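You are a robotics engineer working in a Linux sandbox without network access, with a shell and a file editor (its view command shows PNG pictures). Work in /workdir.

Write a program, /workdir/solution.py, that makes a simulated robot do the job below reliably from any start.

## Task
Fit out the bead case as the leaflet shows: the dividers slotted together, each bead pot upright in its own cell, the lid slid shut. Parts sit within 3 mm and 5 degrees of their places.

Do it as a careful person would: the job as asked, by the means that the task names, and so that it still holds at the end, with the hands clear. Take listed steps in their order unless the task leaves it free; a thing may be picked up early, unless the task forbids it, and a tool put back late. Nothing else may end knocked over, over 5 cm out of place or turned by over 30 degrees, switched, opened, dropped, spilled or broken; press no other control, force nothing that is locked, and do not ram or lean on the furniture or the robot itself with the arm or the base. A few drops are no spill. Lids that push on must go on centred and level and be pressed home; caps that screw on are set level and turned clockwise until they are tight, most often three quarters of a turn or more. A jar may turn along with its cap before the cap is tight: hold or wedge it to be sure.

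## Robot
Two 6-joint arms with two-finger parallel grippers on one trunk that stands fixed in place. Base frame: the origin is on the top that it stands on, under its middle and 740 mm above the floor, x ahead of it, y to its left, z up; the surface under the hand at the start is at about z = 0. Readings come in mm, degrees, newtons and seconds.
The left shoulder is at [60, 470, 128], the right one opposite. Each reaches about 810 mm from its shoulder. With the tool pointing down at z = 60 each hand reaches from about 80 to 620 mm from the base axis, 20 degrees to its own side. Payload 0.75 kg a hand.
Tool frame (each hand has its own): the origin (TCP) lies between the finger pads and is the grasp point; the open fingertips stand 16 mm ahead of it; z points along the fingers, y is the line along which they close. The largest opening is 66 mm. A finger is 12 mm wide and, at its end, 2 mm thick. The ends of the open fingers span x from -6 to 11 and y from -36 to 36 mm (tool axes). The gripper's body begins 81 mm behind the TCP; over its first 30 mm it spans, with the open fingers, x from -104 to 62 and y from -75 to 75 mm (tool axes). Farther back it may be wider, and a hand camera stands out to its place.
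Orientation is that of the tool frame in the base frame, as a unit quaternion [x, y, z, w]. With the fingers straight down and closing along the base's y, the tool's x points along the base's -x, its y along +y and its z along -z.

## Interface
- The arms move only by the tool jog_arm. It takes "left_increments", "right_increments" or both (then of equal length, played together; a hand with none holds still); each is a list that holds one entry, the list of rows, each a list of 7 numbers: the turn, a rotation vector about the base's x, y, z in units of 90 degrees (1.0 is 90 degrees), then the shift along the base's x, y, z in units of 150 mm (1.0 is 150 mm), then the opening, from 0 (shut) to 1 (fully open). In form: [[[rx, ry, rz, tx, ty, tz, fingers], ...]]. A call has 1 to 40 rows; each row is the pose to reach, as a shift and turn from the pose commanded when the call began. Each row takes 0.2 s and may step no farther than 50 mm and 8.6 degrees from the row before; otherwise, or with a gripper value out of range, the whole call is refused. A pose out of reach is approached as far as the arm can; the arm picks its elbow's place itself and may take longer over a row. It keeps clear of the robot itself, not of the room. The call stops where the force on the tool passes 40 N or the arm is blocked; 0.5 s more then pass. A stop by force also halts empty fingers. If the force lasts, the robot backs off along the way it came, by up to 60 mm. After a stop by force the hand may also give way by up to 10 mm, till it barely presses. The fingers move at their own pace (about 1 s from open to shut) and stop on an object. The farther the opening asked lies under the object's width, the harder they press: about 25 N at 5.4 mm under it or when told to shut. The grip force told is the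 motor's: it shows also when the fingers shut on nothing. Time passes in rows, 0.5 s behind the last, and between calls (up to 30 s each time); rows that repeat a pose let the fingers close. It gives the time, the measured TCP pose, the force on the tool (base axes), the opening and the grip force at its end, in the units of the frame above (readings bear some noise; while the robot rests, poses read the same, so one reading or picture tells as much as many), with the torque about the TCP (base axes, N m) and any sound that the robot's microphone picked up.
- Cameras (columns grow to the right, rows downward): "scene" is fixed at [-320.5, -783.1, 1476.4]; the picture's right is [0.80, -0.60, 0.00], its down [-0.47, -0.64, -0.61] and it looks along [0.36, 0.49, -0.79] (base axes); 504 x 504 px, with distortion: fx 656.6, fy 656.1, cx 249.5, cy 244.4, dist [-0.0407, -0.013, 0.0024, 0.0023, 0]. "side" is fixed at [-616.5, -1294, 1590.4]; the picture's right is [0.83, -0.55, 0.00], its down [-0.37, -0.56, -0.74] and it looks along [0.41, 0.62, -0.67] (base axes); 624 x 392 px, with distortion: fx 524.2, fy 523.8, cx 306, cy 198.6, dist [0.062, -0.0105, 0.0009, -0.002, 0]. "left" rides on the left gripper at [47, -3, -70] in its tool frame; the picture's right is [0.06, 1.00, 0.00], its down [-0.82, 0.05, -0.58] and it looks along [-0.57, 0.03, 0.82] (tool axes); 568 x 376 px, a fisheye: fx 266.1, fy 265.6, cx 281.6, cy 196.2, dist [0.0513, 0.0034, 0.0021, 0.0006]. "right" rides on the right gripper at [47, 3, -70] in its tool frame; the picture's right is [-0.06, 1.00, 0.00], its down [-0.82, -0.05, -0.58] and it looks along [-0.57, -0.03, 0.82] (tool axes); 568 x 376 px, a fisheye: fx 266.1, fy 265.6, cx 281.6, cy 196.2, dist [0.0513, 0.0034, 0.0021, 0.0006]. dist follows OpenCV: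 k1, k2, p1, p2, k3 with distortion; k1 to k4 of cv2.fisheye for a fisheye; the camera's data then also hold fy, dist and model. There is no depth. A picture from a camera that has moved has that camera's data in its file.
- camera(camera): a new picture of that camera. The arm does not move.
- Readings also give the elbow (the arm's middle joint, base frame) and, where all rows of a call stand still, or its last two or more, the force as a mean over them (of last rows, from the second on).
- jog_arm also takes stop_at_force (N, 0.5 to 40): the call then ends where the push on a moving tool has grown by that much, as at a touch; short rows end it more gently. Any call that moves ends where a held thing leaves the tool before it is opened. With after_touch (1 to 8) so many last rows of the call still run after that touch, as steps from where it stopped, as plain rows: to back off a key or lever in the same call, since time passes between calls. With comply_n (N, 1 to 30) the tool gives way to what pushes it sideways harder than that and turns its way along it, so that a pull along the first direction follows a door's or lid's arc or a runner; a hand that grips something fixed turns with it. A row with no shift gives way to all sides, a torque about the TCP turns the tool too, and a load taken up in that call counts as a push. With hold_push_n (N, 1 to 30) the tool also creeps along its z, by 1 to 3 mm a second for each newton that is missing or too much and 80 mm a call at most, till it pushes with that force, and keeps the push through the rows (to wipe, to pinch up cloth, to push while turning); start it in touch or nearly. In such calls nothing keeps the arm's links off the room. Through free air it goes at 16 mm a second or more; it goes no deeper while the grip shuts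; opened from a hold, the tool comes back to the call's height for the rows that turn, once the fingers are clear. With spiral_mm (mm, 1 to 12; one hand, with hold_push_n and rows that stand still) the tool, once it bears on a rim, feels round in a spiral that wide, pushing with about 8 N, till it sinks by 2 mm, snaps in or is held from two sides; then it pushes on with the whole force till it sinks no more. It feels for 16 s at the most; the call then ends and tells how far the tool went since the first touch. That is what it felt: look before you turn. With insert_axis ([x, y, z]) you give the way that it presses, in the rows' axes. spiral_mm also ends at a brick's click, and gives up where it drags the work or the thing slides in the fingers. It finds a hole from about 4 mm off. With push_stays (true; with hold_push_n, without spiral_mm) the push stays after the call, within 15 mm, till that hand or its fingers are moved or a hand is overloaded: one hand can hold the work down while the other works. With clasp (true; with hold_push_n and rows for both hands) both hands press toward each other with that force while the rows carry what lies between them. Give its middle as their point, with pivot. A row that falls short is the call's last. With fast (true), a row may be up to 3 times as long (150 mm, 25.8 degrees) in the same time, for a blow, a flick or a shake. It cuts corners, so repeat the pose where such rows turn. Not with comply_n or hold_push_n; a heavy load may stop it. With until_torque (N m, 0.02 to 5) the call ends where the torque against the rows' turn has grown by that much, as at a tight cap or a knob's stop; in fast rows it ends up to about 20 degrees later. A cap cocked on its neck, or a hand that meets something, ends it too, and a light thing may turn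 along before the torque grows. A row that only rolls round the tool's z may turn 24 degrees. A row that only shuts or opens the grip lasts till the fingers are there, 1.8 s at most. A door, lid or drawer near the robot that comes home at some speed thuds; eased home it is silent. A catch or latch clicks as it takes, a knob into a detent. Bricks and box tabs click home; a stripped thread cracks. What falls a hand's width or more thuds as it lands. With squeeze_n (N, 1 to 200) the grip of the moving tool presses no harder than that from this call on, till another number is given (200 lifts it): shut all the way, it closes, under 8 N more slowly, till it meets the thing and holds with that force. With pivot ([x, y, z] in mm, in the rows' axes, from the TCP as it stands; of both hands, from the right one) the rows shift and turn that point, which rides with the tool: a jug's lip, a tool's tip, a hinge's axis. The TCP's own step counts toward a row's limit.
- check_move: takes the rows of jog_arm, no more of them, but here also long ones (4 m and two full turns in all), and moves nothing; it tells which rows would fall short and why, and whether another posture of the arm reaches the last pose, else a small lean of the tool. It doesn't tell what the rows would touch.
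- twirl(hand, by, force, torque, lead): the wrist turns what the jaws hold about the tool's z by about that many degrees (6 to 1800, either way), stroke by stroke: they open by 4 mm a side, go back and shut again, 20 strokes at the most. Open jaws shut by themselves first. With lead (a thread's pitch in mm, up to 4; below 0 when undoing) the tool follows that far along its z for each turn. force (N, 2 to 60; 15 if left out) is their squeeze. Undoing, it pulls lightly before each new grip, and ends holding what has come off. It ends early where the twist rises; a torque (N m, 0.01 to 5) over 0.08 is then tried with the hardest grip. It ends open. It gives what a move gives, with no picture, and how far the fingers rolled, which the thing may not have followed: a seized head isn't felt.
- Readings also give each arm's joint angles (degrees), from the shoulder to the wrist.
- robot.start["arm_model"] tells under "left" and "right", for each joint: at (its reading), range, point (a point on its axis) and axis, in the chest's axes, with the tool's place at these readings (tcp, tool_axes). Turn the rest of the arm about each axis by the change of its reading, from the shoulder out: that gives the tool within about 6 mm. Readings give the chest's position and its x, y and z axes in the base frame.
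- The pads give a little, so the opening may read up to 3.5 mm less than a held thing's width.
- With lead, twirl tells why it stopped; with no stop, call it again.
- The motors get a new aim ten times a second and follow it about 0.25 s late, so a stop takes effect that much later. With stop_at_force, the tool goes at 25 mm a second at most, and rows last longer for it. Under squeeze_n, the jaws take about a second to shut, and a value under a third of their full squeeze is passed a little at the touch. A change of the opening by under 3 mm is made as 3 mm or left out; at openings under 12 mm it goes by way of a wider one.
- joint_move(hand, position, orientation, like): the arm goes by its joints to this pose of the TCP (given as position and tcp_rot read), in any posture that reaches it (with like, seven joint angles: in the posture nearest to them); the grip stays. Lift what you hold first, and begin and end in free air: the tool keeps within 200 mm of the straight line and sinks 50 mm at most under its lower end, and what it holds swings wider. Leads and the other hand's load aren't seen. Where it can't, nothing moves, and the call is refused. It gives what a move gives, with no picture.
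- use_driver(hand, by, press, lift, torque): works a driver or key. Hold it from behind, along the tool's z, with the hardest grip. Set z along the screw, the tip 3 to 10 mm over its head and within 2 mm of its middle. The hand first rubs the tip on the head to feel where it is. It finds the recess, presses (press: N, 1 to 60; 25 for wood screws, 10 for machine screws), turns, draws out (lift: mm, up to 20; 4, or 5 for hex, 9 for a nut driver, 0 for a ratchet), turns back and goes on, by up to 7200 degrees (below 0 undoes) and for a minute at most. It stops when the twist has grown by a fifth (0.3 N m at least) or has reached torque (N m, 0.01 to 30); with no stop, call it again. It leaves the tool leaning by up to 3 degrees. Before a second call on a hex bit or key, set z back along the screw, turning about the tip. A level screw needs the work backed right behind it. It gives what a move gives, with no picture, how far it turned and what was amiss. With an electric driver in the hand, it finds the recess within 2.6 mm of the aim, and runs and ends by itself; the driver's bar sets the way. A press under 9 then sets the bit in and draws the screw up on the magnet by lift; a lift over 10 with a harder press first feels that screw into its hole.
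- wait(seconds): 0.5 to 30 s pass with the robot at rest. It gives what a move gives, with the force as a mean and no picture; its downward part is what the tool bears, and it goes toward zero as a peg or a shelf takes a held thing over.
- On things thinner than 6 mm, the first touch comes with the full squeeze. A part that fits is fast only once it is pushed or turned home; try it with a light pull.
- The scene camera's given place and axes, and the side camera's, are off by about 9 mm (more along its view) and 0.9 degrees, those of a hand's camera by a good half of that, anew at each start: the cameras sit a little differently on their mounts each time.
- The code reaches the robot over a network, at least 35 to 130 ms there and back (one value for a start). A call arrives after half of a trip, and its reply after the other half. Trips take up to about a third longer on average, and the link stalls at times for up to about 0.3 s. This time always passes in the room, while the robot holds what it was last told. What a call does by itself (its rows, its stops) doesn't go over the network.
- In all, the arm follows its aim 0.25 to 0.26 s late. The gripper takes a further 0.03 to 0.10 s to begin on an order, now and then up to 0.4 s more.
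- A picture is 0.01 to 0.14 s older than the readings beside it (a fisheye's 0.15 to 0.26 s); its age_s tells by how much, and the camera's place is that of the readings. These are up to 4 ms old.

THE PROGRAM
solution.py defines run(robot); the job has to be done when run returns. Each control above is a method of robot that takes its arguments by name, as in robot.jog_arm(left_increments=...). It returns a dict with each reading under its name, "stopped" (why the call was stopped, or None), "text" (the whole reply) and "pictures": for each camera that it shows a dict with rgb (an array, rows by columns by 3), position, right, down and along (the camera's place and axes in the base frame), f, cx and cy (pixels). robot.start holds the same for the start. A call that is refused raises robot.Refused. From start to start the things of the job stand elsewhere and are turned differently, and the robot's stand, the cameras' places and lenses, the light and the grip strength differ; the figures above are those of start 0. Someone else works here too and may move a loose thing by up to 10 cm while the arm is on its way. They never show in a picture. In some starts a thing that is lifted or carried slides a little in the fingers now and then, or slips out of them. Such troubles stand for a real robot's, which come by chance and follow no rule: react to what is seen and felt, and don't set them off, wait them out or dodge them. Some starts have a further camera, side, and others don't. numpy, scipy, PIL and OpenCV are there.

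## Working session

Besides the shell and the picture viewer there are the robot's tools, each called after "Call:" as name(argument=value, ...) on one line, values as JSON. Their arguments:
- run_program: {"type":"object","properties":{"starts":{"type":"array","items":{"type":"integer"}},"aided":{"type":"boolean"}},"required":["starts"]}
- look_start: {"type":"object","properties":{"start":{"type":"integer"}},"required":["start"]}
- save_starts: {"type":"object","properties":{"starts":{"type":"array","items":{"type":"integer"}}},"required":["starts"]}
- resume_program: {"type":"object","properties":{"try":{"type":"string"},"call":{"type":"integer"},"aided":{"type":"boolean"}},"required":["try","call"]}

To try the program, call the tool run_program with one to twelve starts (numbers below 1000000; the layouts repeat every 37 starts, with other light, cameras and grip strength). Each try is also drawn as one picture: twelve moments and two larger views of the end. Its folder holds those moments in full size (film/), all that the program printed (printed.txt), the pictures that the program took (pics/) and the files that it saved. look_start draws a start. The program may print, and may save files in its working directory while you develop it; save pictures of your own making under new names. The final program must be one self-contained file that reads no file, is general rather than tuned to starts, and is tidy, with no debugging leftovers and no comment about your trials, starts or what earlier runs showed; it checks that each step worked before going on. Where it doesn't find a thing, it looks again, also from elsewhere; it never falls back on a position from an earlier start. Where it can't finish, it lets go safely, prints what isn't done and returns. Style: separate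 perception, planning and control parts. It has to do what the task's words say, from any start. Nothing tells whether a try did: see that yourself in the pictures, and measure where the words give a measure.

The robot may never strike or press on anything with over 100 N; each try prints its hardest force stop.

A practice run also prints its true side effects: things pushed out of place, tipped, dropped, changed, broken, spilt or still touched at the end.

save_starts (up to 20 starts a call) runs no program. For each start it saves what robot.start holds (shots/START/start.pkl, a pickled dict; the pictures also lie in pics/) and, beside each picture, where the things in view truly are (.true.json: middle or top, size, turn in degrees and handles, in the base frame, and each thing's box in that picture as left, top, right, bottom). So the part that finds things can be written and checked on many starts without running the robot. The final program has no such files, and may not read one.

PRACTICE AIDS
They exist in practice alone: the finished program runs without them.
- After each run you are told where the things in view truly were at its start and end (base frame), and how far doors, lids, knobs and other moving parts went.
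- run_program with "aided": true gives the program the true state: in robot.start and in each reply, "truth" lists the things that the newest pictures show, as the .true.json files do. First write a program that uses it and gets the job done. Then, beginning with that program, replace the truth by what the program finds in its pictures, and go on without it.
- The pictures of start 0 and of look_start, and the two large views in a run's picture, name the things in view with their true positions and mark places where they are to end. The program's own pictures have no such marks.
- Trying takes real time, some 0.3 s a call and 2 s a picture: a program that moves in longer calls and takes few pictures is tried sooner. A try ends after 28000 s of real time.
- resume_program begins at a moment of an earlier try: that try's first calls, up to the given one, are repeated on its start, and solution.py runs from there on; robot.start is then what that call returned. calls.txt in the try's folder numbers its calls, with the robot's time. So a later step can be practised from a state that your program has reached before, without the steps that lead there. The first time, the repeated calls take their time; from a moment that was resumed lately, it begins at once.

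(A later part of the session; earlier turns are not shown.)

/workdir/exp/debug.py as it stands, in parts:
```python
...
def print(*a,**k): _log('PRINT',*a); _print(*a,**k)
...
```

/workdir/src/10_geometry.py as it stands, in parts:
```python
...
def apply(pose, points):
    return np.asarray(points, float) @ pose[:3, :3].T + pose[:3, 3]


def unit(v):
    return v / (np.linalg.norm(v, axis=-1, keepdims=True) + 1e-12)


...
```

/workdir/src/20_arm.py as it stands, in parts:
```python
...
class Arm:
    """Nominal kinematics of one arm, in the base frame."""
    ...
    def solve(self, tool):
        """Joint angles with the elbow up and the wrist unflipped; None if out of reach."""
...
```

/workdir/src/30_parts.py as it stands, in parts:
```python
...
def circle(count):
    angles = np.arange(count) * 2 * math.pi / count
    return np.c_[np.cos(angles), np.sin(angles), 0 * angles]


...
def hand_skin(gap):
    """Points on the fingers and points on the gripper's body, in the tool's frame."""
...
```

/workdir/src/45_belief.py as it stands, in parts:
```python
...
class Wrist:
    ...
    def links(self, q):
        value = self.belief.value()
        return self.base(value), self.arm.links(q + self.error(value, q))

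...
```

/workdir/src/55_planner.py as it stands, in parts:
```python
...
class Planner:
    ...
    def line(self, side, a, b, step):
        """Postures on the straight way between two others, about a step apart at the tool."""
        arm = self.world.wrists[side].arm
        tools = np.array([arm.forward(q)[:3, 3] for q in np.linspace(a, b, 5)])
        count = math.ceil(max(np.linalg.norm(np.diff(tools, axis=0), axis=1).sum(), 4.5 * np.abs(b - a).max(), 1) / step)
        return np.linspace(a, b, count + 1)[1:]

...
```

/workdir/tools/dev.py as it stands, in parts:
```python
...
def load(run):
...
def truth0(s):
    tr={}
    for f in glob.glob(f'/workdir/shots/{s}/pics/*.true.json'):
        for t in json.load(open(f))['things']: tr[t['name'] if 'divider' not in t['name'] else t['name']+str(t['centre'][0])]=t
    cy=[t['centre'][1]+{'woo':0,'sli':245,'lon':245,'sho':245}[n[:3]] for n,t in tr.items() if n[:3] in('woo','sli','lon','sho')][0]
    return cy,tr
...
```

```bash
cd /workdir && cat exp/body.py; cat /tmp/t.py; cat tools/dev.py; cat tools/t_plan.py
```

```text
import pickle
def run(robot):
    job=Job(robot); w=job.world; rng=np.random.default_rng(0); out=[]
    for h in job.hands.values(): h.park()
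    h=job.hands['left']; arm=h.wrist.arm; aim=h.drive.aim
    def row(p): return [*untwist(p@inverse(aim))[:3]/90,*(p-aim)[:3,3]/150,1.0]
    n=0
    while n<500:
        pole=n>=300
        c=np.zeros(2) if pole else arm.shoulder[:2]; a=np.radians(rng.uniform(-10,80) if pole else rng.uniform(-100,30)); d=np.array([math.cos(a),math.sin(a),0])
        att=downward(*rng.uniform((-180,-40,-8),(180,40,8))); z=rng.uniform(25,140)
        p0=shift(*(np.r_[c,z]+d*(260 if not pole else 230)))@att; p1=shift(*(np.r_[c,z]+d*(90 if not pole else 50)))@att
        qs=[arm.solve(between(p0,p1,s)) for s in (0,.3,.6)]
        if any(q is None or not job.planner.comfortable('left',q) for q in qs): continue
        q0=arm.solve(aim); mids=[arm.forward(q0+(qs[0]-q0)*s) for s in (.25,.5,.75)]
        try: r=robot.check_move(left_increments=[[row(p) for p in (*mids,p0,p1)]])
        except robot.Refused as e: r={'text':'REF '+str(e)}
        out.append((p0,p1,r.get('text'))); n+=1
        if n<4: print(r)
    pickle.dump(out,open('body.pkl','wb'))
exec(open('/workdir/tools/dev.py').read())
import re,collections
D=pickle.load(open('runs/018_start8/body.pkl','rb')); st=pickle.load(open('shots/8/start.pkl','rb')); arm=Arm('left',st)
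print(collections.Counter(re.sub(r'[-\d.]+','#',t)[:110] for a,b,t in D).most_common(8))
B=[]
for k,(p0,p1,t) in enumerate(D):
    m=re.search(r"short: row 5 \(row 5: the arm would meet the robot's body; short by ([\d.]+) mm",t)
    if m: s=1-float(m[1])/apart(p0,p1)[0]; B.append((k>=300,between(p0,p1,s),s))
pickle.dump(B,open('view/bound.pkl','wb'))
for pole in (0,1):
    c=np.zeros(2) if pole else arm.shoulder[:2]; rows=[]
    for b,p,s in B:
        if b!=pole or s<.03: continue
        f,body=hand_skin(66); q=arm.solve(p); e,wr,_,_=arm.links(q)
        S=Solids([(shift(),post(60,0,1200))] if pole else [(shift(*c),post(108,0,20)),(shift(*c),post(68,0,165))])
        az=math.degrees(math.atan2(*(p[:2,3]-c)[::-1])); rel=turn(z=-az)@p
        rows.append([np.linalg.norm(p[:2,3]-c),p[2,3],az,heading(rel@turn(y=180)),math.degrees(math.asin(rel[0,2])),math.degrees(math.asin(rel[1,2])),S.gap(apply(p,f)),S.gap(apply(p,body)),S.distances(wr[None]).min(),q[1],q[2],q[4]])
    R=np.array(rows); print(pole,len(R)); print('r z az yaw outlean sidelean fing body wrist q2 q3 q5'); np.set_printoptions(precision=0)
    m=R[:,6:8].min(1); print(np.percentile(m,[0,5,25,50,75,95,100])); print(R[np.argsort(-m)][:200:8][:22])
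import glob,pickle,sys,time
for _f in sorted(glob.glob('/workdir/src/*.py')): exec(compile(open(_f).read(),_f,'exec'))
np.set_printoptions(precision=2,suppress=True,linewidth=180)
class _L: pass
def qof(arm,st,side):
    return arm.joints(st)
def load(run):
    log=pickle.load(open(run+'/log.pkl','rb')); out=[]; last=None; start=log[0][2]
    if 'arm_model' not in start: start=pickle.load(open('/workdir/shots/0/start.pkl','rb'))
    arms={h:Arm(h,start) for h in('left','right')}
    for k,(kind,a,r) in enumerate(log):
        if 'right_position' in r: last=r
        for c,p in r.get('pictures',{}).items():
            if c in arms: out.append(dict(data=p,side=c,call=k,tag=a.get('tag','') if isinstance(a,dict) else str(a),truth=r.get('truth'),q={h:qof(arms[h],last,h) for h in arms},gap={h:last[h+'_finger_gap'] for h in arms}))
    return start,arms,out
def canvas(rgb,sc=2):
    im=rgb[:,:,::-1].astype(np.float32)/255
    im=(np.clip(im/np.percentile(im,90),0,1)**0.75*255).astype(np.uint8)
    return cv2.resize(im,None,fx=sc,fy=sc,interpolation=cv2.INTER_CUBIC)
def dots(im,px,col=(0,255,255),sc=2):
    for u in ((px+.5)*sc-.5).round().astype(int):
        if 0<=u[0]<im.shape[1] and 0<=u[1]<im.shape[0]: im[u[1]:u[1]+1+(sc>3),u[0]:u[0]+1+(sc>3)]=col
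def label(im,t,y=18): cv2.putText(im,t,(5,y),0,0.55,(0,255,255),1)
def sheet(ims,cols,out):
    h=max(i.shape[0] for i in ims);w=max(i.shape[1] for i in ims)
    M=np.zeros(((len(ims)+cols-1)//cols*h,cols*w,3),np.uint8)
    for k,i in enumerate(ims): M[(k//cols)*h:(k//cols)*h+i.shape[0],(k%cols)*w:(k%cols)*w+i.shape[1]]=i
    cv2.imwrite(out,M)
NOBLOCK=lambda p:np.zeros(len(p),bool)
def cams(name):
    d=pickle.load(open('/workdir/view/cams_%s.pkl'%name,'rb'))
    for v in d['views']: v['pic']=Picture(v['data'],v['gains']); v['pic'].mask_fingers(v['tool'],v['gap'])
    return d['views'],d['base']
def ortho(v,o,ex,ey,nx,ny,step,grid=10):
    P=np.array(o,float)+np.arange(nx)[None,:,None]*step*np.array(ex)+np.arange(ny)[:,None,None]*step*np.array(ey)
    px=v['pic'].project(apply(inverse(v['cam']),P)).astype(np.float32); im=cv2.remap(canvas(v['data']['rgb'],1),px,None,cv2.INTER_CUBIC)
    a=np.dot(o,ex); b=np.dot(o,ey); sx=np.sum(ex) if np.abs(ex).max()==1 else 1; sy=np.sum(ey) if np.abs(ey).max()==1 else 1
    for g in np.arange(np.ceil(a/grid)*grid,a+nx*step,grid):
        X=int(round((g-a)/step)); im[::6,X:X+1]=(255,255,0); cv2.putText(im,'%g'%(g*sx),(X+2,12),0,.35,(0,255,255),1)
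    for g in np.arange(np.ceil(b/grid)*grid,b+ny*step,grid):
        Y=int(round((g-b)/step)); im[Y:Y+1,::6]=(255,255,0); cv2.putText(im,'%g'%(g*sy),(2,Y-2),0,.35,(0,255,255),1)
    return im
import json
def truth0(s):
    tr={}
    for f in glob.glob(f'/workdir/shots/{s}/pics/*.true.json'):
        for t in json.load(open(f))['things']: tr[t['name'] if 'divider' not in t['name'] else t['name']+str(t['centre'][0])]=t
    cy=[t['centre'][1]+{'woo':0,'sli':245,'lon':245,'sho':245}[n[:3]] for n,t in tr.items() if n[:3] in('woo','sli','lon','sho')][0]
    return cy,tr
def world(s):
    start,arms,ps=load('/workdir/runs/012_start%s'%s); w=World(arms); d=pickle.load(open('/workdir/view/world_%s.pkl'%s,'rb')); V=[]
    w.belief.mean,w.belief.cov,w.gains,w.case.local,w.board.local=d['mean'],d['cov'],d['gains'],d['case'],d['board']
    for p in ps:
        for h in SIDES: w.wrists[h].note(p['q'][h],p['gap'][h])
        v=View(w,p['side'],p['data']); v.tag=p['tag']; v.truth=p['truth']
        if p['call']: V.append(v)
    return start,w,V
def survey(name):
    d=pickle.load(open('/workdir/view/survey_%s.pkl'%name,'rb')); w=World({h:Arm(h,d['start']) for h in SIDES}); V=[]
    w.belief.mean,w.belief.cov,w.gains,w.case.local,w.board.local=d['mean'].copy(),d['cov'].copy(),d['gains'],d['case'],d['board']
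    for v in d['views']:
        a,b=w.wrists[v['side']],w.wrists[w.other(v['side'])]; a.q,a.gap,b.q,b.gap=v['q'],v['gap'],v['oq'],v['og']; V.append(View(w,v['side'],v['data']))
    for h in SIDES: w.wrists[h].q,w.wrists[h].gap=d['wr'][h]
    return w,V,d['region']
def moment(run,*nums):
    """world as it was when the last of these pictures was taken, and the views"""
    start=pickle.load(open(run+'/log.pkl','rb'))[0][2]
    if 'arm_model' not in start: start=pickle.load(open('/workdir/shots/%d/start.pkl'%(int(run.rstrip('/').split('start')[1])%37),'rb'))
    w=World({h:Arm(h,start) for h in SIDES}); V=[]
    for n in nums:
        d=pickle.load(open(run+'/m%03d.pkl'%n,'rb')); w.belief.mean,w.belief.cov,w.gains=d['mean'],d['cov'].astype(float)+1e-6*np.eye(len(d['mean'])),d['gains']; car={'case':w.case,None:None,**w.wrists}
        for t,(l,c) in zip([w.case,w.board,*w.parts],d['things']): t.local,t.carrier=l,car[c]
        for h in SIDES: w.wrists[h].q,w.wrists[h].gap=d['wr'][h]
        v=View(w,d['side'],{**d['data'],'rgb':cv2.imdecode(d['data']['rgb'],1)}); v.truth=d['truth']; V.append(v)
    return w,V
exec(open('/workdir/tools/t_pot.py').read().split("if __name__")[0])
from multiprocessing import Pool
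def ideal(s):
    st=pickle.load(open(f'shots/{s}/start.pkl','rb')); cy,tr=truth0(s); w=World({h:Arm(h,st) for h in SIDES}); w.note(st); P=Planner(w); d=level_doubt(1,1)
    w.case.put(shift(305,cy,12),d); w.board.put(shift(325,cy-30,12),d); P.explored=True
    for t,x in zip(w.long+w.short,(62,94,126,158)): t.put(shift(305+x,cy-245,26),d); P.note_stand(t)
    w.lid.put(shift(257,cy-245,20),d); P.note_stand(w.lid)
    for t in w.pots: t.put(truepose(w,tr[t.name.replace(' ',' bead ')],cy),d)
    for h in SIDES: w.wrists[h].note(P.rest(h),66)
    return w,P
def gs(g):
    z=g[:3,2]; return '%d/%d'%(round(np.degrees(np.arctan2(-z[0]-(z[1] if abs(g[1,0])>.5 else 0),-z[2]))),round(np.degrees(np.arcsin(g[2,1]))))
def one(s):
    w,P=ideal(s); c=w.case.pose(); out=['%d'%s]; t0=time.time()
    steps=[(t,p,[c@x for x in sl[k+1:]]) for ts,sl in((w.long,LONG_SLOTS),(w.short,SHORT_SLOTS)) for k,(t,p) in enumerate(zip(ts,sl))]+[(t,p,None) for t,p in zip(w.pots,CELLS)]+[(w.lid,LID_SHUT,[])]
    for t,p,ws in steps:
        o=t.name[:2]+':'
        for n in range(5):
            try:
                t1=time.time(); T=c@p; m=P.route(t,T,P.pot_waystations(t) if ws is None else ws); dt=time.time()-t1; wr=w.wrists[m.side]
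                a=t.pose()@m.take.spin@m.grip; b=m.pose@m.leave.spin@m.grip
                q=P.reach(m.side,shift(z=m.take.rise)@a); n1=len(P.path(m.side,q,m.take.gap)); wr.note(P.reach(m.side,a),30); t.put(t.pose(),np.ones(6),wr); wr.note(q,30)
                q=P.reach(m.side,shift(z=m.leave.rise)@b); n2=len(P.path(m.side,q,35,t)); wr.note(q,30); t.put(m.pose,np.ones(6)); P.path(m.side,P.rest(m.side),66); wr.note(P.rest(m.side),66)
                o+='%s%s[%.0f,%.0f]'%(m.side[0].upper(),gs(m.grip).replace('0/0','') if gs(m.grip)=='0/0' else gs(m.grip),min(m.take.room,9),min(m.leave.room,9))+('t%.0f'%dt if dt>8 else '')
                if m.pose is T: break
                o+='>(%d,%d%s)'%(*m.pose[:2,3],'*' if lean(m.pose)>45 else '')
            except Trouble as e: o+=' FAIL %s'%e; t.put(c@p,np.ones(6)); [w.wrists[h].note(P.rest(h),66) for h in SIDES]; break
        out.append(o)
    print(*out,'T%.0f'%(time.time()-t0),flush=True)
if __name__=='__main__': Pool(2).map(one,[int(s) for s in sys.argv[1:]],1)
```

```bash
cd /workdir && export OMP_NUM_THREADS=1 && cat > /tmp/t2.py <<'E'
exec(open('/workdir/tools/dev.py').read())
B=pickle.load(open('view/bound.pkl','rb')); st=pickle.load(open('shots/8/start.pkl','rb')); arm=Arm('left',st)
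P=[p for b,p,s in B if not b and s>.03]
print(len(P))
def segd(a,b,c,d):
    A=np.linspace(a,b,40); C=np.linspace(c,d,40); return np.linalg.norm(A[:,None]-C[None],axis=2).min()
rows=[]
for p in P:
    q=arm.solve(p); e,wr,fore,_=arm.links(q); tcp=p[:3,3]; sh=arm.shoulder; foot=sh*(1,1,0)
    cam=apply(p,(47,-3,-70))
    rows.append([*q, segd(wr,tcp,sh,e),segd(wr,tcp,foot,sh),segd(wr,wr,sh,e),np.linalg.norm(wr-sh),np.linalg.norm(tcp-sh),segd(cam,cam,foot,sh),*(tcp-foot),*(wr-foot)])
R=np.array(rows); np.set_printoptions(precision=0,linewidth=200)
print('q1..q6 | hand-upper hand-post wrist-upper wr-sh tcp-sh cam-post | tcp | wrist')
print(R.mean(0)); print(R.std(0)); print(R[np.argsort(R[:,2])][::4])
E
python3 /tmp/t2.py
```

```text
231
q1..q6 | hand-upper hand-post wrist-upper wr-sh tcp-sh cam-post | tcp | wrist
[ 32. -30. 150.  -2.  70.  11. 142. 138. 196. 212. 155. 148. 103. -59.  78. 100. -64. 260.]
[43. 16.  6. 20. 14. 90. 27. 25. 25. 31. 33. 38. 52. 70. 30. 73. 90. 32.]
[[ -28.  -14.  137. ...  209.  113.  269.]
 [ -22.   -7.  138. ...  232.   94.  236.]
 [ 103.    4.  139. ...  -57. -252.  182.]
 ...
 [  70.  -55.  162. ...   25.  -70.  260.]
 [  23.  -45.  164. ...   86.  -36.  238.]
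 [ 108.  -28.  166. ...  -35. -106.  198.]]
```

```bash
cd /workdir && export OMP_NUM_THREADS=1 && sed -i 's/linewidth=200)/linewidth=200,threshold=100000)/' /tmp/t2.py && python3 /tmp/t2.py; python3 - <<'E'
import pickle
D=pickle.load(open('/workdir/runs/018_start8/body.pkl','rb'))
for a,b,t in D[:4]: print(t[:600]); print()
E
```

```text
231
q1..q6 | hand-upper hand-post wrist-upper wr-sh tcp-sh cam-post | tcp | wrist
[ 32. -30. 150.  -2.  70.  11. 142. 138. 196. 212. 155. 148. 103. -59.  78. 100. -64. 260.]
[43. 16.  6. 20. 14. 90. 27. 25. 25. 31. 33. 38. 52. 70. 30. 73. 90. 32.]
[[ -28.  -14.  137.    6.   89. -159.  135.  132.  243.  276.  135.  203.  125.   43.  102.  209.  113.  269.]
 [ -22.   -7.  138.   13.   83.   20.  159.  150.  241.  273.  159.  159.  150.   11.   74.  232.   94.  236.]
 [ 103.    4.  139.   -6.   76.  165.  168.  135.  236.  264.  168.  212.   -9. -135.   28.  -57. -252.  182.]
 [  87.  -14.  141.   -3.   83.    1.  136.  128.  232.  259.  136.  127.   15. -127.   81.   11. -226.  254.]
 [  99.   -2.  142.  -20.   75.  152.  172.  150.  227.  253.  172.  203.   44. -144.   44.  -39. -240.  198.]
 [  66.  -23.  143.    8.   79.   24.  142.  138.  225.  250.  142.  134.   29. -135.   93.   81. -181.  280.]
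 [  75.  -28.  143.  -18.   99.  -34.   97.   97.  224.  247.   97.  138.   77.  -59.  135.   48. -179.  292.]
 [  41.  -11.  144.   -3.   74.  164.  152.  132.  222.  245.  152.  204.  106.  -79.   52.  169. -146.  229.]
 [ -49.  -17.  144.   27.   80. -134.  160.  157.  220.  243.  161.  176.  152.   41.   91.  135.  158.  252.]
 [  14.  -27.  144.  -17.   78.  117.  148.  146.  219.  242.  149.  170.  144.   21.  101.  177.  -46.  286.]
 [   2.  -11.  144.   -7.   69.  149.  165.  145.  219.  241.  167.  207.  144.   17.   46.  218.   -8.  230.]
 [  46.  -11.  145.   25.   77.   39.  162.  153.  217.  239.  164.  165.   30. -150.   68.  150. -157.  228.]
 [  32.  -31.  145.  -13.   92.  160.   95.   95.  216.  237.   95.  157.   95.   -5.  119.  143.  -89.  294.]
 [  -3.  -10.  146.    5.   70.    6.  158.  133.  215.  235.  160.  122.  133.   -8.   39.  217.   12.  219.]
 [  68.  -33.  146.   -8.   88.  146.   98.   97.  214.  234.   98.  157.   61.  -75.  111.   61. -151.  296.]
 [ -32.  -26.  146.   19.   90.   37.  110.  108.  213.  233.  110.  135.  108.   -9.  109.  156.   96.  272.]
 [  63.   -9.  147.   15.   64.   35.  175.  154.  211.  230.  182.  155.   26. -152.   31.   97. -191.  213.]
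 [  95.  -39.  147.  -10.   81.  165.  118.  117.  210.  229.  118.  174.   23. -115.  111.  -13. -143.  306.]
 [  96.  -19.  147.  -19.   70.  -27.  162.  154.  209.  228.  167.  139.   48. -146.   64.  -19. -194.  246.]
 [  20.  -43.  147.   -4.   85.  119.   98.   98.  209.  228.   98.  145.   96.  -18.  119.  121.  -43.  316.]
 [  58.  -43.  147.  -21.   92.  -56.  105.  105.  208.  227.  105.  140.  101.  -30.  133.   69. -112.  313.]
 [  21.  -21.  148.  -21.   69.  -34.  161.  155.  206.  224.  167.  144.  155.   11.   67.  176.  -68.  249.]
 [  60.  -22.  148.   19.   69.   36.  159.  153.  205.  223.  165.  149.   17. -152.   67.   93. -160.  252.]
 [   4.  -16.  148.   35.   74.   32.  168.  168.  204.  221.  177.  168.  121. -120.   78.  196.  -15.  231.]
 [  25.  -28.  148.   -0.   72.   -3.  136.  127.  204.  221.  138.   99.  116.  -52.   73.  155.  -71.  268.]
 [  28.  -34.  149.    6.   65. -124.  157.  157.  203.  220.  164.  182.  130.  -89.   86.  137.  -72.  285.]
 [  34.  -35.  149.   -9.   67. -104.  149.  149.  201.  218.  155.  176.  137.  -58.   87.  126.  -85.  284.]
 [  68.  -17.  149.   -8.   65.  -19.  155.  137.  201.  217.  162.  117.   75. -115.   42.   72. -176.  232.]
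 [  90.  -41.  149.   -3.   68.  -77.  144.  144.  200.  216.  149.  145.   11. -146.   98.    1. -133.  298.]
 [  28.  -35.  150.  -25.   89.  145.  114.  114.  199.  215.  116.  141.  109.   37.  116.  132.  -71.  282.]
 [ 117.  -10.  150.  -28.   58.  147.  182.  175.  198.  214.  202.  201.   -0. -175.   28.  -91. -177.  205.]
 [  -6.  -35.  150.   -4.   62.  110.  156.  156.  197.  213.  166.  178.  157.   27.   81.  148.   15.  280.]
 [ -13.  -51.  150.    1.   82. -128.   94.   94.  196.  211.   95.  140.   92.   18.  114.   99.   22.  313.]
 [  70.  -43.  151.    7.   72.  -32.  127.  127.  196.  211.  131.   92.   22. -126.  100.   43. -116.  298.]
 [  59.  -45.  151.    3.   72.  132.  125.  125.  194.  209.  129.  169.   55. -113.  100.   62. -102.  300.]
 [ -10.  -34.  151.  -10.   59.  103.  160.  160.  193.  208.  173.  169.  155.   59.   78.  145.   26.  274.]
 [ -17.  -47.  151.    5.   79.  -57.  104.  103.  192.  207.  106.   91.  102.   12.  103.  106.   32.  302.]
 [  40.  -25.  152.  -28.   60.  130.  168.  168.  191.  205.  188.  182.  172.  -38.   63.  129. -109.  245.]
 [  32.  -22.  152.  -34.   63.  -45.  167.  167.  189.  202.  188.  167.  177.    7.   64.  146.  -90.  235.]
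 [  53.  -22.  153.    1.   48.   77.  173.  173.  187.  200.  200.  173.  104. -142.   34.  102. -135.  233.]
 [  13.  -21.  153.   39.   59. -120.  172.  172.  185.  198.  201.  165.  128. -139.   59.  166.  -38.  227.]
 [  35.  -27.  153.   31.   69. -116.  148.  148.  184.  196.  164.  139.   47. -147.   71.  131.  -90.  243.]
 [ -12.  -25.  154.  -10.   49. -131.  167.  167.  183.  195.  194.  206.  162.   59.   41.  157.   33.  239.]
 [ -26.  -49.  154.   30.   90.   62.  107.  107.  182.  193.  114.  143.   94.  -65.  124.   93.   44.  292.]
 [  78.  -24.  154.   -7.   46.  -71.  168.  168.  180.  191.  199.  165.   55. -166.   33.   34. -157.  231.]
 [  -9.  -34.  155.  -13.   48.   74.  163.  163.  178.  189.  193.  152.  172.   61.   62.  138.   22.  255.]
 [  16.  -43.  155.  -14.   60. -114.  139.  139.  176.  187.  158.  172.  151.    0.   82.  111.  -31.  275.]
 [  22.  -25.  156.    4.   47.  -33.  159.  159.  174.  184.  191.  119.  146.  -72.   28.  143.  -59.  228.]
 [  92.   -9.  156.  -53.   52.  -35.  173.  175.  173.  183.  228.  192.  120. -166.   28.   -6. -175.  183.]
 [  59.  -58.  157.  -11.   69.   29.  111.  111.  170.  180.  125.   68.   91.  -81.  100.   38.  -64.  292.]
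 [  18.  -30.  157.   18.   51.  -54.  150.  150.  169.  178.  182.  113.  131.  -93.   44.  133.  -44.  237.]
 [  64.  -50.  157.  -24.   72. -105.  114.  114.  167.  176.  132.  153.  114.  -55.   93.   42.  -85.  277.]
 [  36.  -52.  158.  -38.   83.  -80.  119.  119.  165.  174.  140.  157.  127.   58.  120.   73.  -53.  276.]
 [   4.  -64.  159.   13.   69.  -28.  102.  102.  159.  168.  121.   55.  107.  -50.   99.   55.   -3.  286.]
 [  48.  -50.  161.  -14.   53.   53.  127.  127.  153.  160.  163.  100.  128.  -85.   75.   59.  -66.  261.]
 [  70.  -55.  162.  -15.   57.   34.  112.  112.  145.  152.  148.   74.   84. -109.   73.   25.  -70.  260.]
 [  23.  -45.  164.  -26.   45.   58.  126.  126.  138.  144.  181.  104.  167.   -2.   58.   86.  -36.  238.]
 [ 108.  -28.  166.  -55.   38.  111.  128.  130.  128.  132.  216.  139.   44. -190.   35.  -35. -106.  198.]]
left hand would fall short: row 5 (row 5: the arm would meet the robot's body; short by 42.0 mm and 0.0 degrees; no clear posture reaches the last pose from here)

every row is in reach

left hand would fall short: row 5 (row 5: the arm would meet the robot's body; short by 74.0 mm and 0.0 degrees; no clear posture reaches the last pose from here; it does with the tool turned by [1.0, 30.0, -3.0] degrees about the base axes)

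left hand would fall short: row 4, 5 (row 4: joint 6 at its end (1 is at the shoulder); short by 10.0 mm and 27.0 degrees; no clear posture reaches the last pose from here)
```

```bash
cd /workdir && export OMP_NUM_THREADS=1 && cat > /tmp/t3.py <<'E'
exec(open('/workdir/tools/dev.py').read())
B=pickle.load(open('view/bound.pkl','rb')); st=pickle.load(open('shots/8/start.pkl','rb')); arm=Arm('left',st)
P=[p for b,p,s in B if not b and s>.03]; foot=arm.shoulder*(1,1,0)
im=np.full((520,1300,3),255,np.uint8)
for p in P:
    t=p[:3,3]-foot; r=np.hypot(*t[:2]); az=np.degrees(np.arctan2(t[1],t[0])); out=p[:2,2]@t[:2]/r
    col=(int(np.clip(128+out*250,0,255)),0,int(np.clip(128-out*250,0,255)))
    cv2.circle(im,(int(r*2.5),500-int(t[2]*3)),3,col,-1)
    z=t[2]; col=(0,int(np.clip((z-25)*2.2,0,255)),255-int(np.clip((z-25)*2.2,0,255)))
    cv2.circle(im,(800+int(t[0]*1.5),150-int(t[1]*1.5)),3,col,-1)
for r in range(50,251,50): cv2.line(im,(int(r*2.5),0),(int(r*2.5),520),(200,200,200)); cv2.circle(im,(800,150),int(r*1.5),(200,200,200))
for z in range(0,151,25): cv2.line(im,(0,500-z*3),(640,500-z*3),(200,200,200))
cv2.imwrite('view/a.png',im)
E
rm -f view/a.png; python3 /tmp/t3.py
```

```text
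(no output)
```

View /workdir/view/a.png

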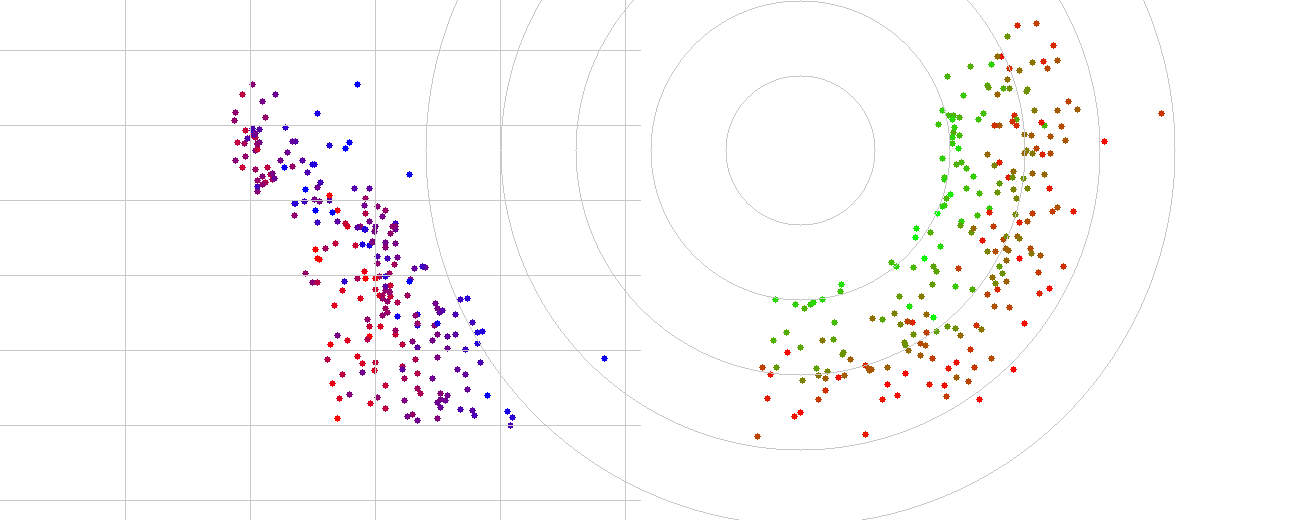

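```bash
cd /workdir && export OMP_NUM_THREADS=1 && cat > /tmp/t4.py <<'E'
exec(open('/workdir/tools/dev.py').read())
from scipy.optimize import least_squares
B=pickle.load(open('view/bound.pkl','rb')); st=pickle.load(open('shots/8/start.pkl','rb')); arm=Arm('left',st)
P=np.array([p for b,p,s in B if not b and s>.03]); foot=arm.shoulder*(1,1,0)
im=np.full((3*330,4*330,3),255,np.uint8)
for k,d in enumerate((0,20,40,60,80,100,120,140,160,200)):
    X=P[:,:3,3]-d*P[:,:3,2]-foot; r=np.hypot(*X[:,:2].T); ox,oy=(k%4)*330,(k//4)*330
    for a,b in zip(r,X[:,2]): cv2.circle(im,(ox+int(a*1.2),oy+320-int(b)),2,(0,0,200),-1)
    cv2.putText(im,str(d),(ox+5,oy+20),0,.6,(0,0,0))
    for g in range(0,301,50): cv2.line(im,(ox+int(g*1.2),oy),(ox+int(g*1.2),oy+320),(210,210,210)); cv2.line(im,(ox,oy+320-g),(ox+320,oy+320-g),(210,210,210))
cv2.imwrite('view/a.png',im)
E
rm -f view/a.png; python3 /tmp/t4.py
```

```text
(no output)
```

View /workdir/view/a.png

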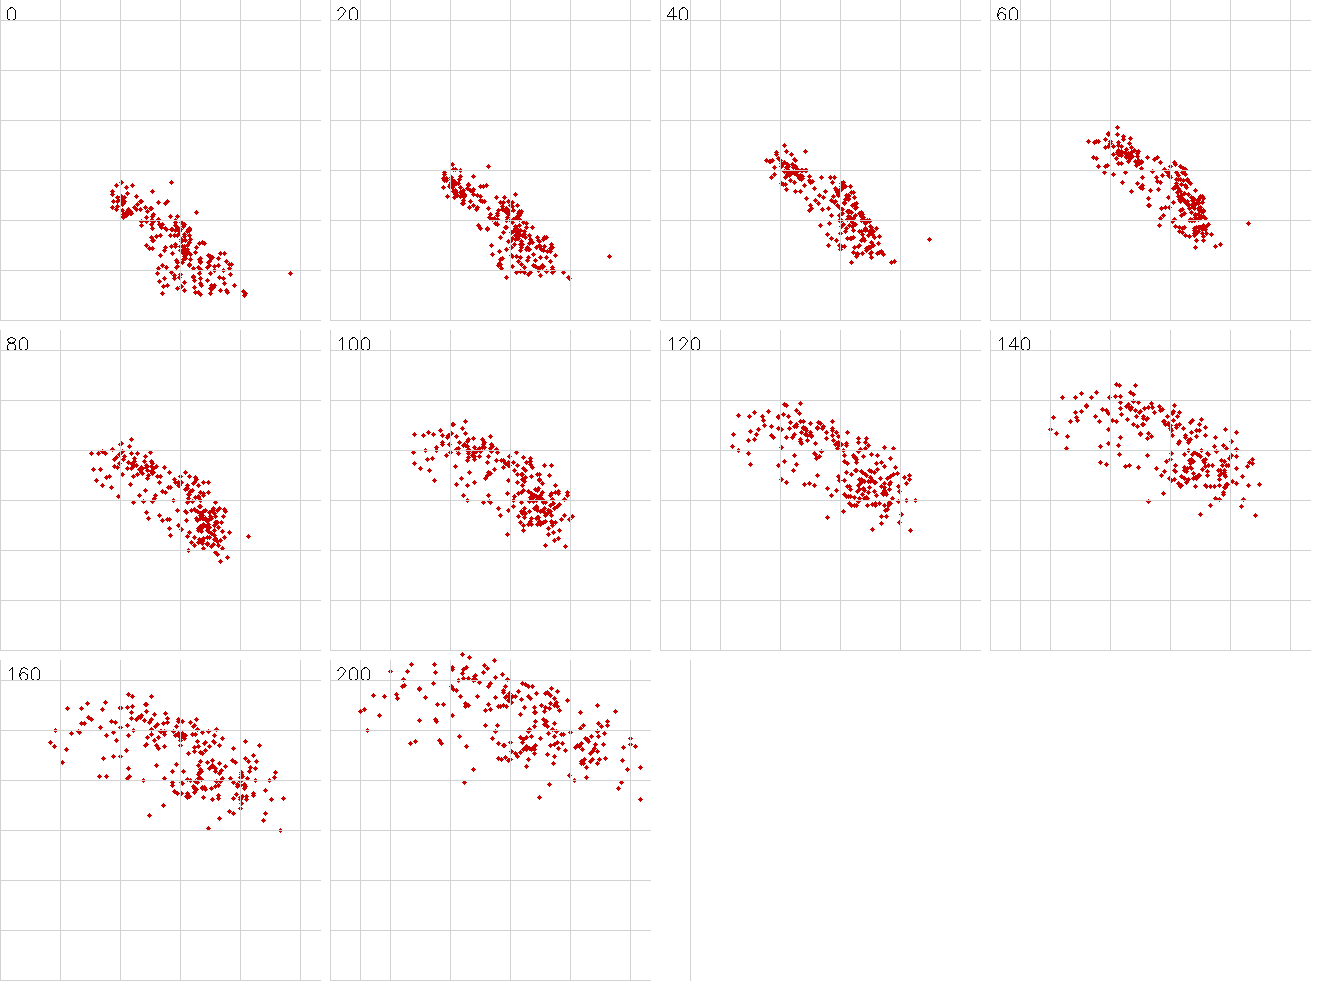

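```bash
cd /workdir && export OMP_NUM_THREADS=1 && cat > /tmp/t5.py <<'E'
exec(open('/workdir/tools/dev.py').read())
from scipy.optimize import least_squares
B=pickle.load(open('view/bound.pkl','rb')); st=pickle.load(open('shots/8/start.pkl','rb')); arm=Arm('left',st)
P=np.array([p for b,p,s in B if not b and s>.03]); foot=arm.shoulder*(1,1,0)
P[:,:3,3]-=foot
rng=np.random.default_rng(0)
def f(v,K):
    z0,z1=v[:2]; S=v[2:].reshape(K,4); out=[]
    for s in (1,-1):
        X=np.einsum('nij,kj->nki',P[:,:3,:3],S[:,:3]*(1,s,1))+P[:,None,:3,3]
        out.append(np.hypot(np.hypot(X[...,0],X[...,1]),X[...,2]-np.clip(X[...,2],min(z0,z1),z1))-S[:,3])
    return np.min(out,axis=(0,2))
for K in (1,2,3,4,5):
    best=None
    for t in range(30):
        v=np.r_[0,50,np.c_[rng.uniform(-60,60,K),rng.uniform(0,60,K),rng.uniform(-130,0,K),rng.uniform(120,170,K)].ravel()]
        r=least_squares(f,v,args=(K,),loss='soft_l1',f_scale=2)
        if best is None or r.cost<best.cost: best=r
    e=f(best.x,K); print(K,'std',e.std().round(1),np.percentile(e,[0,5,50,95,100]).round(1),best.x[:2].round(),best.x[2:].reshape(K,4).round())
for s in range(37):
    cy,tr=truth0(s)
    for n,t in tr.items():
        if 'pot' in n:
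            r=min(np.hypot(t['centre'][0]-60,abs(t['centre'][1])-470),999)
            if r<200: print(s,n,t['centre'],t['tilt'],round(r))
E
python3 /tmp/t5.py
```

```text
1 std 8.5 [-18.9 -10.8  -0.   13.6  51.2] [0. 9.] [[ -4.  26. -40. 170.]]
2 std 8.0 [-14.9 -10.2  -0.   13.6  49.2] [ 0. 16.] [[ -4.  30. -47. 166.]
 [ 24.  25.  35. 101.]]
3 std 7.3 [-17.2 -12.    0.2  10.6  26.4] [ 0. 12.] [[ -55.   -0. -101.  173.]
 [  -5.   30.  -52.  169.]
 [   4.   29.  -18.  151.]]
4 std 7.0 [-14.4  -9.5  -0.4  12.6  30.9] [ 0. 16.] [[  9.  16.   4. 133.]
 [-13.  12. -76. 182.]
 [ -2.  35. -36. 157.]
 [ 38.  74. -45. 114.]]
5 std 7.1 [-21.6  -9.8   0.   12.8  29.1] [ 0. 16.] [[  -1.    6.   -2.  144.]
 [  -3.   46.   -6.  122.]
 [ -81.    8. -108.  156.]
 [  15.   53.  -62.  147.]
 [  -2.   34.  -42.  161.]]
0 green bead pot [244.0, 398.0, 32.0] 0 198
2 green bead pot [118.0, 313.0, 18.0] 90 167
3 orange bead pot [167.0, 303.0, 32.0] 0 198
3 blue bead pot [205.0, 401.0, 18.0] 90 161
5 orange bead pot [119.0, 282.0, 18.0] 90 197
7 orange bead pot [140.0, 325.0, 20.0] 0 166
8 green bead pot [179.0, 389.0, 18.0] 90 144
9 orange bead pot [177.0, 400.0, 18.0] 90 136
12 blue bead pot [230.0, 443.0, 32.0] 0 172
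14 orange bead pot [217.0, 389.0, 32.0] 0 177
16 green bead pot [236.0, 383.0, 32.0] 0 196
18 orange bead pot [190.0, 380.0, 32.0] 0 158
18 blue bead pot [178.0, 309.0, 32.0] 0 200
19 green bead pot [142.0, 323.0, 20.0] 0 168
23 blue bead pot [195.0, 457.0, 18.0] 90 136
24 blue bead pot [169.0, 316.0, 32.0] 0 189
25 blue bead pot [185.0, 408.0, 18.0] 90 140
27 orange bead pot [188.0, 409.0, 32.0] 0 142
28 green bead pot [135.0, 314.0, 20.0] 0 173
29 orange bead pot [147.0, 311.0, 20.0] 0 181
31 blue bead pot [204.0, 359.0, 32.0] 0 182
32 orange bead pot [222.0, 365.0, 32.0] 0 193
34 orange bead pot [214.0, 452.0, 18.0] 90 155
36 orange bead pot [248.0, 408.0, 18.0] 90 198
36 blue bead pot [118.0, 343.0, 18.0] 90 140
```

```bash
cd /workdir && export OMP_NUM_THREADS=1 && cat > /tmp/t6.py <<'E'
exec(open('/workdir/tools/dev.py').read())
from scipy.optimize import least_squares
B=pickle.load(open('view/bound.pkl','rb')); st=pickle.load(open('shots/8/start.pkl','rb')); arm=Arm('left',st)
print(np.sort([round(s*170) for b,p,s in B if not b and s>.03]))
P=np.array([p for b,p,s in B if not b and s>.03]); foot=arm.shoulder*(1,1,0)
P[:,:3,3]-=foot
X=P[:,:3,3]-40*P[:,:3,2]; d=np.linalg.norm(X-(0,0,10),axis=1)
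az=np.degrees(np.arctan2(X[:,1],X[:,0])); u=-unit(X-(0,0,10)); loc=np.einsum('nij,ni->nj',P[:,:3,:3],u); yaw=np.degrees(np.arctan2(loc[:,1],loc[:,0]))
im=np.full((420,1300,3),255,np.uint8)
for a,y,dd,z in zip(az,yaw,d,X[:,2]):
    col=(0,int(np.clip((z-50)*2.2,0,255)),255-int(np.clip((z-50)*2.2,0,255)))
    cv2.circle(im,(int((a+100)*3.5),400-int((dd-140)*4)),3,col,-1); cv2.circle(im,(520+int((y+180)*2.1),400-int((dd-140)*4)),3,col,-1)
for g in range(140,241,20): cv2.line(im,(0,400-(g-140)*4),(1300,400-(g-140)*4),(200,200,200)); cv2.putText(im,str(g),(470,400-(g-140)*4),0,.4,(0,0,0))
cv2.imwrite('view/a.png',im)
E
rm -f view/a.png; python3 /tmp/t6.py
```

```text
[ 18  55  56  57  65  67  68  69  69  70  71  71  73  73  74  74  76  76  77  78  78  81  81  81  82  83  84  84  84  84  85  85  85  85  85  85  86  86  87  87  90  91  92  93
  93  93  93  93  93  93  94  94  94  95  95  96  96  96  97  97  98  98  99  99  99 101 101 101 102 102 102 102 102 102 102 103 104 104 104 104 104 104 105 105 105 106 106 106
 106 106 106 106 106 106 107 107 107 107 108 108 108 109 109 109 109 110 110 110 110 110 110 111 111 112 112 112 112 112 112 113 113 114 114 114 114 114 114 114 115 115 115 116
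 116 117 117 117 117 118 118 120 120 121 121 122 122 122 123 123 124 125 125 125 125 126 126 127 127 127 128 128 128 128 129 130 132 132 132 133 133 133 133 133 134 134 134 134
 135 135 137 138 138 138 139 142 142 142 142 143 143 145 146 146 148 150 150 151 151 152 153 154 154 155 155 155 156 156 157 157 157 157 157 157 158 158 158 158 158 159 159 159
 159 161 162 162 162 163 163 165 166 166 166]
```

View /workdir/view/a.png

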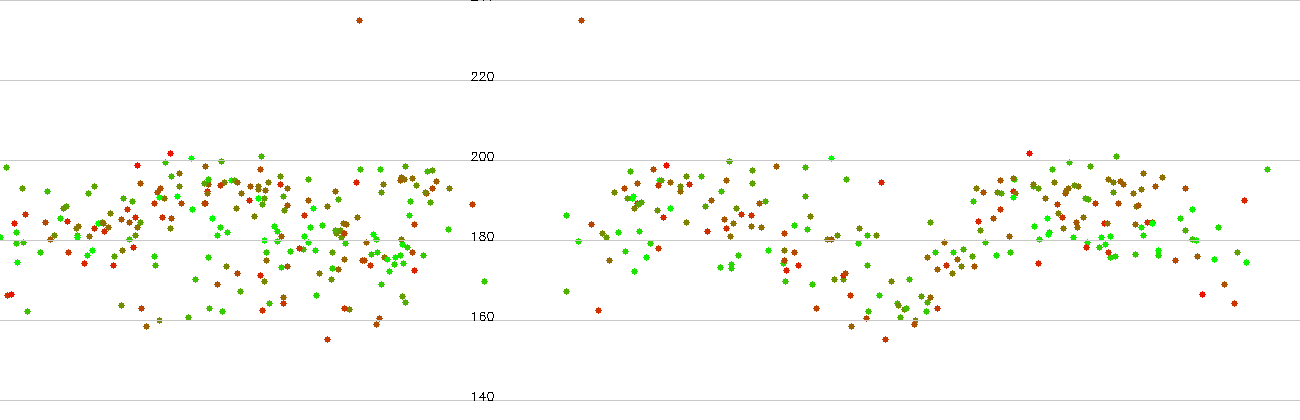

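```bash
cd /workdir && export OMP_NUM_THREADS=1 && cat > /tmp/t7.py <<'E'
exec(open('/workdir/tools/dev.py').read())
from scipy.optimize import least_squares
B=pickle.load(open('view/bound.pkl','rb')); st=pickle.load(open('shots/8/start.pkl','rb')); arm=Arm('left',st)
P=np.array([p for b,p,s in B if not b and s>.15]); foot=arm.shoulder*(1,1,0)
P[:,:3,3]-=foot
def boxd(X,v):
    c=np.array([v[0],0,0]); d=np.abs(X-c)-(v[1],v[2],v[3]); return np.linalg.norm(np.maximum(d,0),axis=-1)+np.minimum(d.max(-1),0)
for gap in (0,30,66):
  for part in (0,1):
    f,b=hand_skin(gap); H=np.r_[f,b] if part else f
    X=np.einsum('nij,kj->nki',P[:,:3,:3],H)+P[:,None,:3,3]
    g=lambda v:boxd(X,v).min(1)-v[4]
    r=least_squares(g,[0,100,100,80,10],loss='soft_l1',f_scale=2); e=g(r.x); print(gap,part,r.x.round(),e.std().round(1),np.percentile(e,[0,5,50,95,100]).round(1))
rng=np.random.default_rng(0)
def f(v,K):
    S=v[4:].reshape(K,4); out=[]
    for s in (1,-1):
        X=np.einsum('nij,kj->nki',P[:,:3,:3],S[:,:3]*(1,s,1))+P[:,None,:3,3]
        out.append(boxd(X,v)-S[:,3])
    return np.min(out,axis=(0,2))
for K in (1,2,3,4):
    best=None
    for t in range(20):
        v=np.r_[0,90,90,70,np.c_[rng.uniform(-60,60,K),rng.uniform(0,60,K),rng.uniform(-130,10,K),rng.uniform(10,50,K)].ravel()]
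        r=least_squares(f,v,args=(K,),loss='soft_l1',f_scale=2)
        if best is None or r.cost<best.cost: best=r
    e=f(best.x,K); print(K,'std',e.std().round(1),np.percentile(e,[0,5,50,95,100]).round(1),best.x[:4].round(),best.x[4:].reshape(K,4).round())
E
python3 /tmp/t7.py
```

```text
0 0 [ -66.  372.  299.  288. -188.] 9.4 [-26.3 -16.2  -0.2  14.9  34.6]
0 1 [-122.  260.  131.  116.  -20.] 9.7 [-26.5 -16.6   0.1  15.5  27. ]
30 0 [-200.  447.  240.  235. -137.] 9.0 [-24.2 -13.6  -0.   13.9  40.9]
30 1 [   7.  310.  307.  305. -208.] 8.7 [-22.8 -14.1  -0.   13.9  25.8]
66 0 [ -66.  339.  263.  270. -172.] 9.1 [-22.1 -11.8   0.   15.3  48.4]
66 1 [  11.  282.  283.  290. -193.] 8.7 [-21.2 -12.4  -0.1  15.3  28.2]
1 std 7.5 [-15.6  -9.7   0.   13.1  37.4] [ 7. 23. 28. 42.] [[ -2.  27. -37. 121.]]
2 std 6.5 [-16.4  -9.9  -0.1  11.2  27.1] [-157.  195.   32.   48.] [[ -5.  28. -67. 120.]
 [  0.  32. -14.  95.]]
3 std 6.3 [-16.1 -10.1  -0.    9.8  27.8] [-21.  59.  32.  47.] [[  0.  32. -14.  96.]
 [-10.  21. -59. 119.]
 [ 10.  48. -67. 101.]]
4 std 6.1 [-16.2 -10.1   0.1   9.6  28.2] [-25.  65.  33.  48.] [[ 90.  38. -85.  48.]
 [  0.  32. -12.  93.]
 [ 10.  49. -61.  97.]
 [-10.  23. -53. 114.]]
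```

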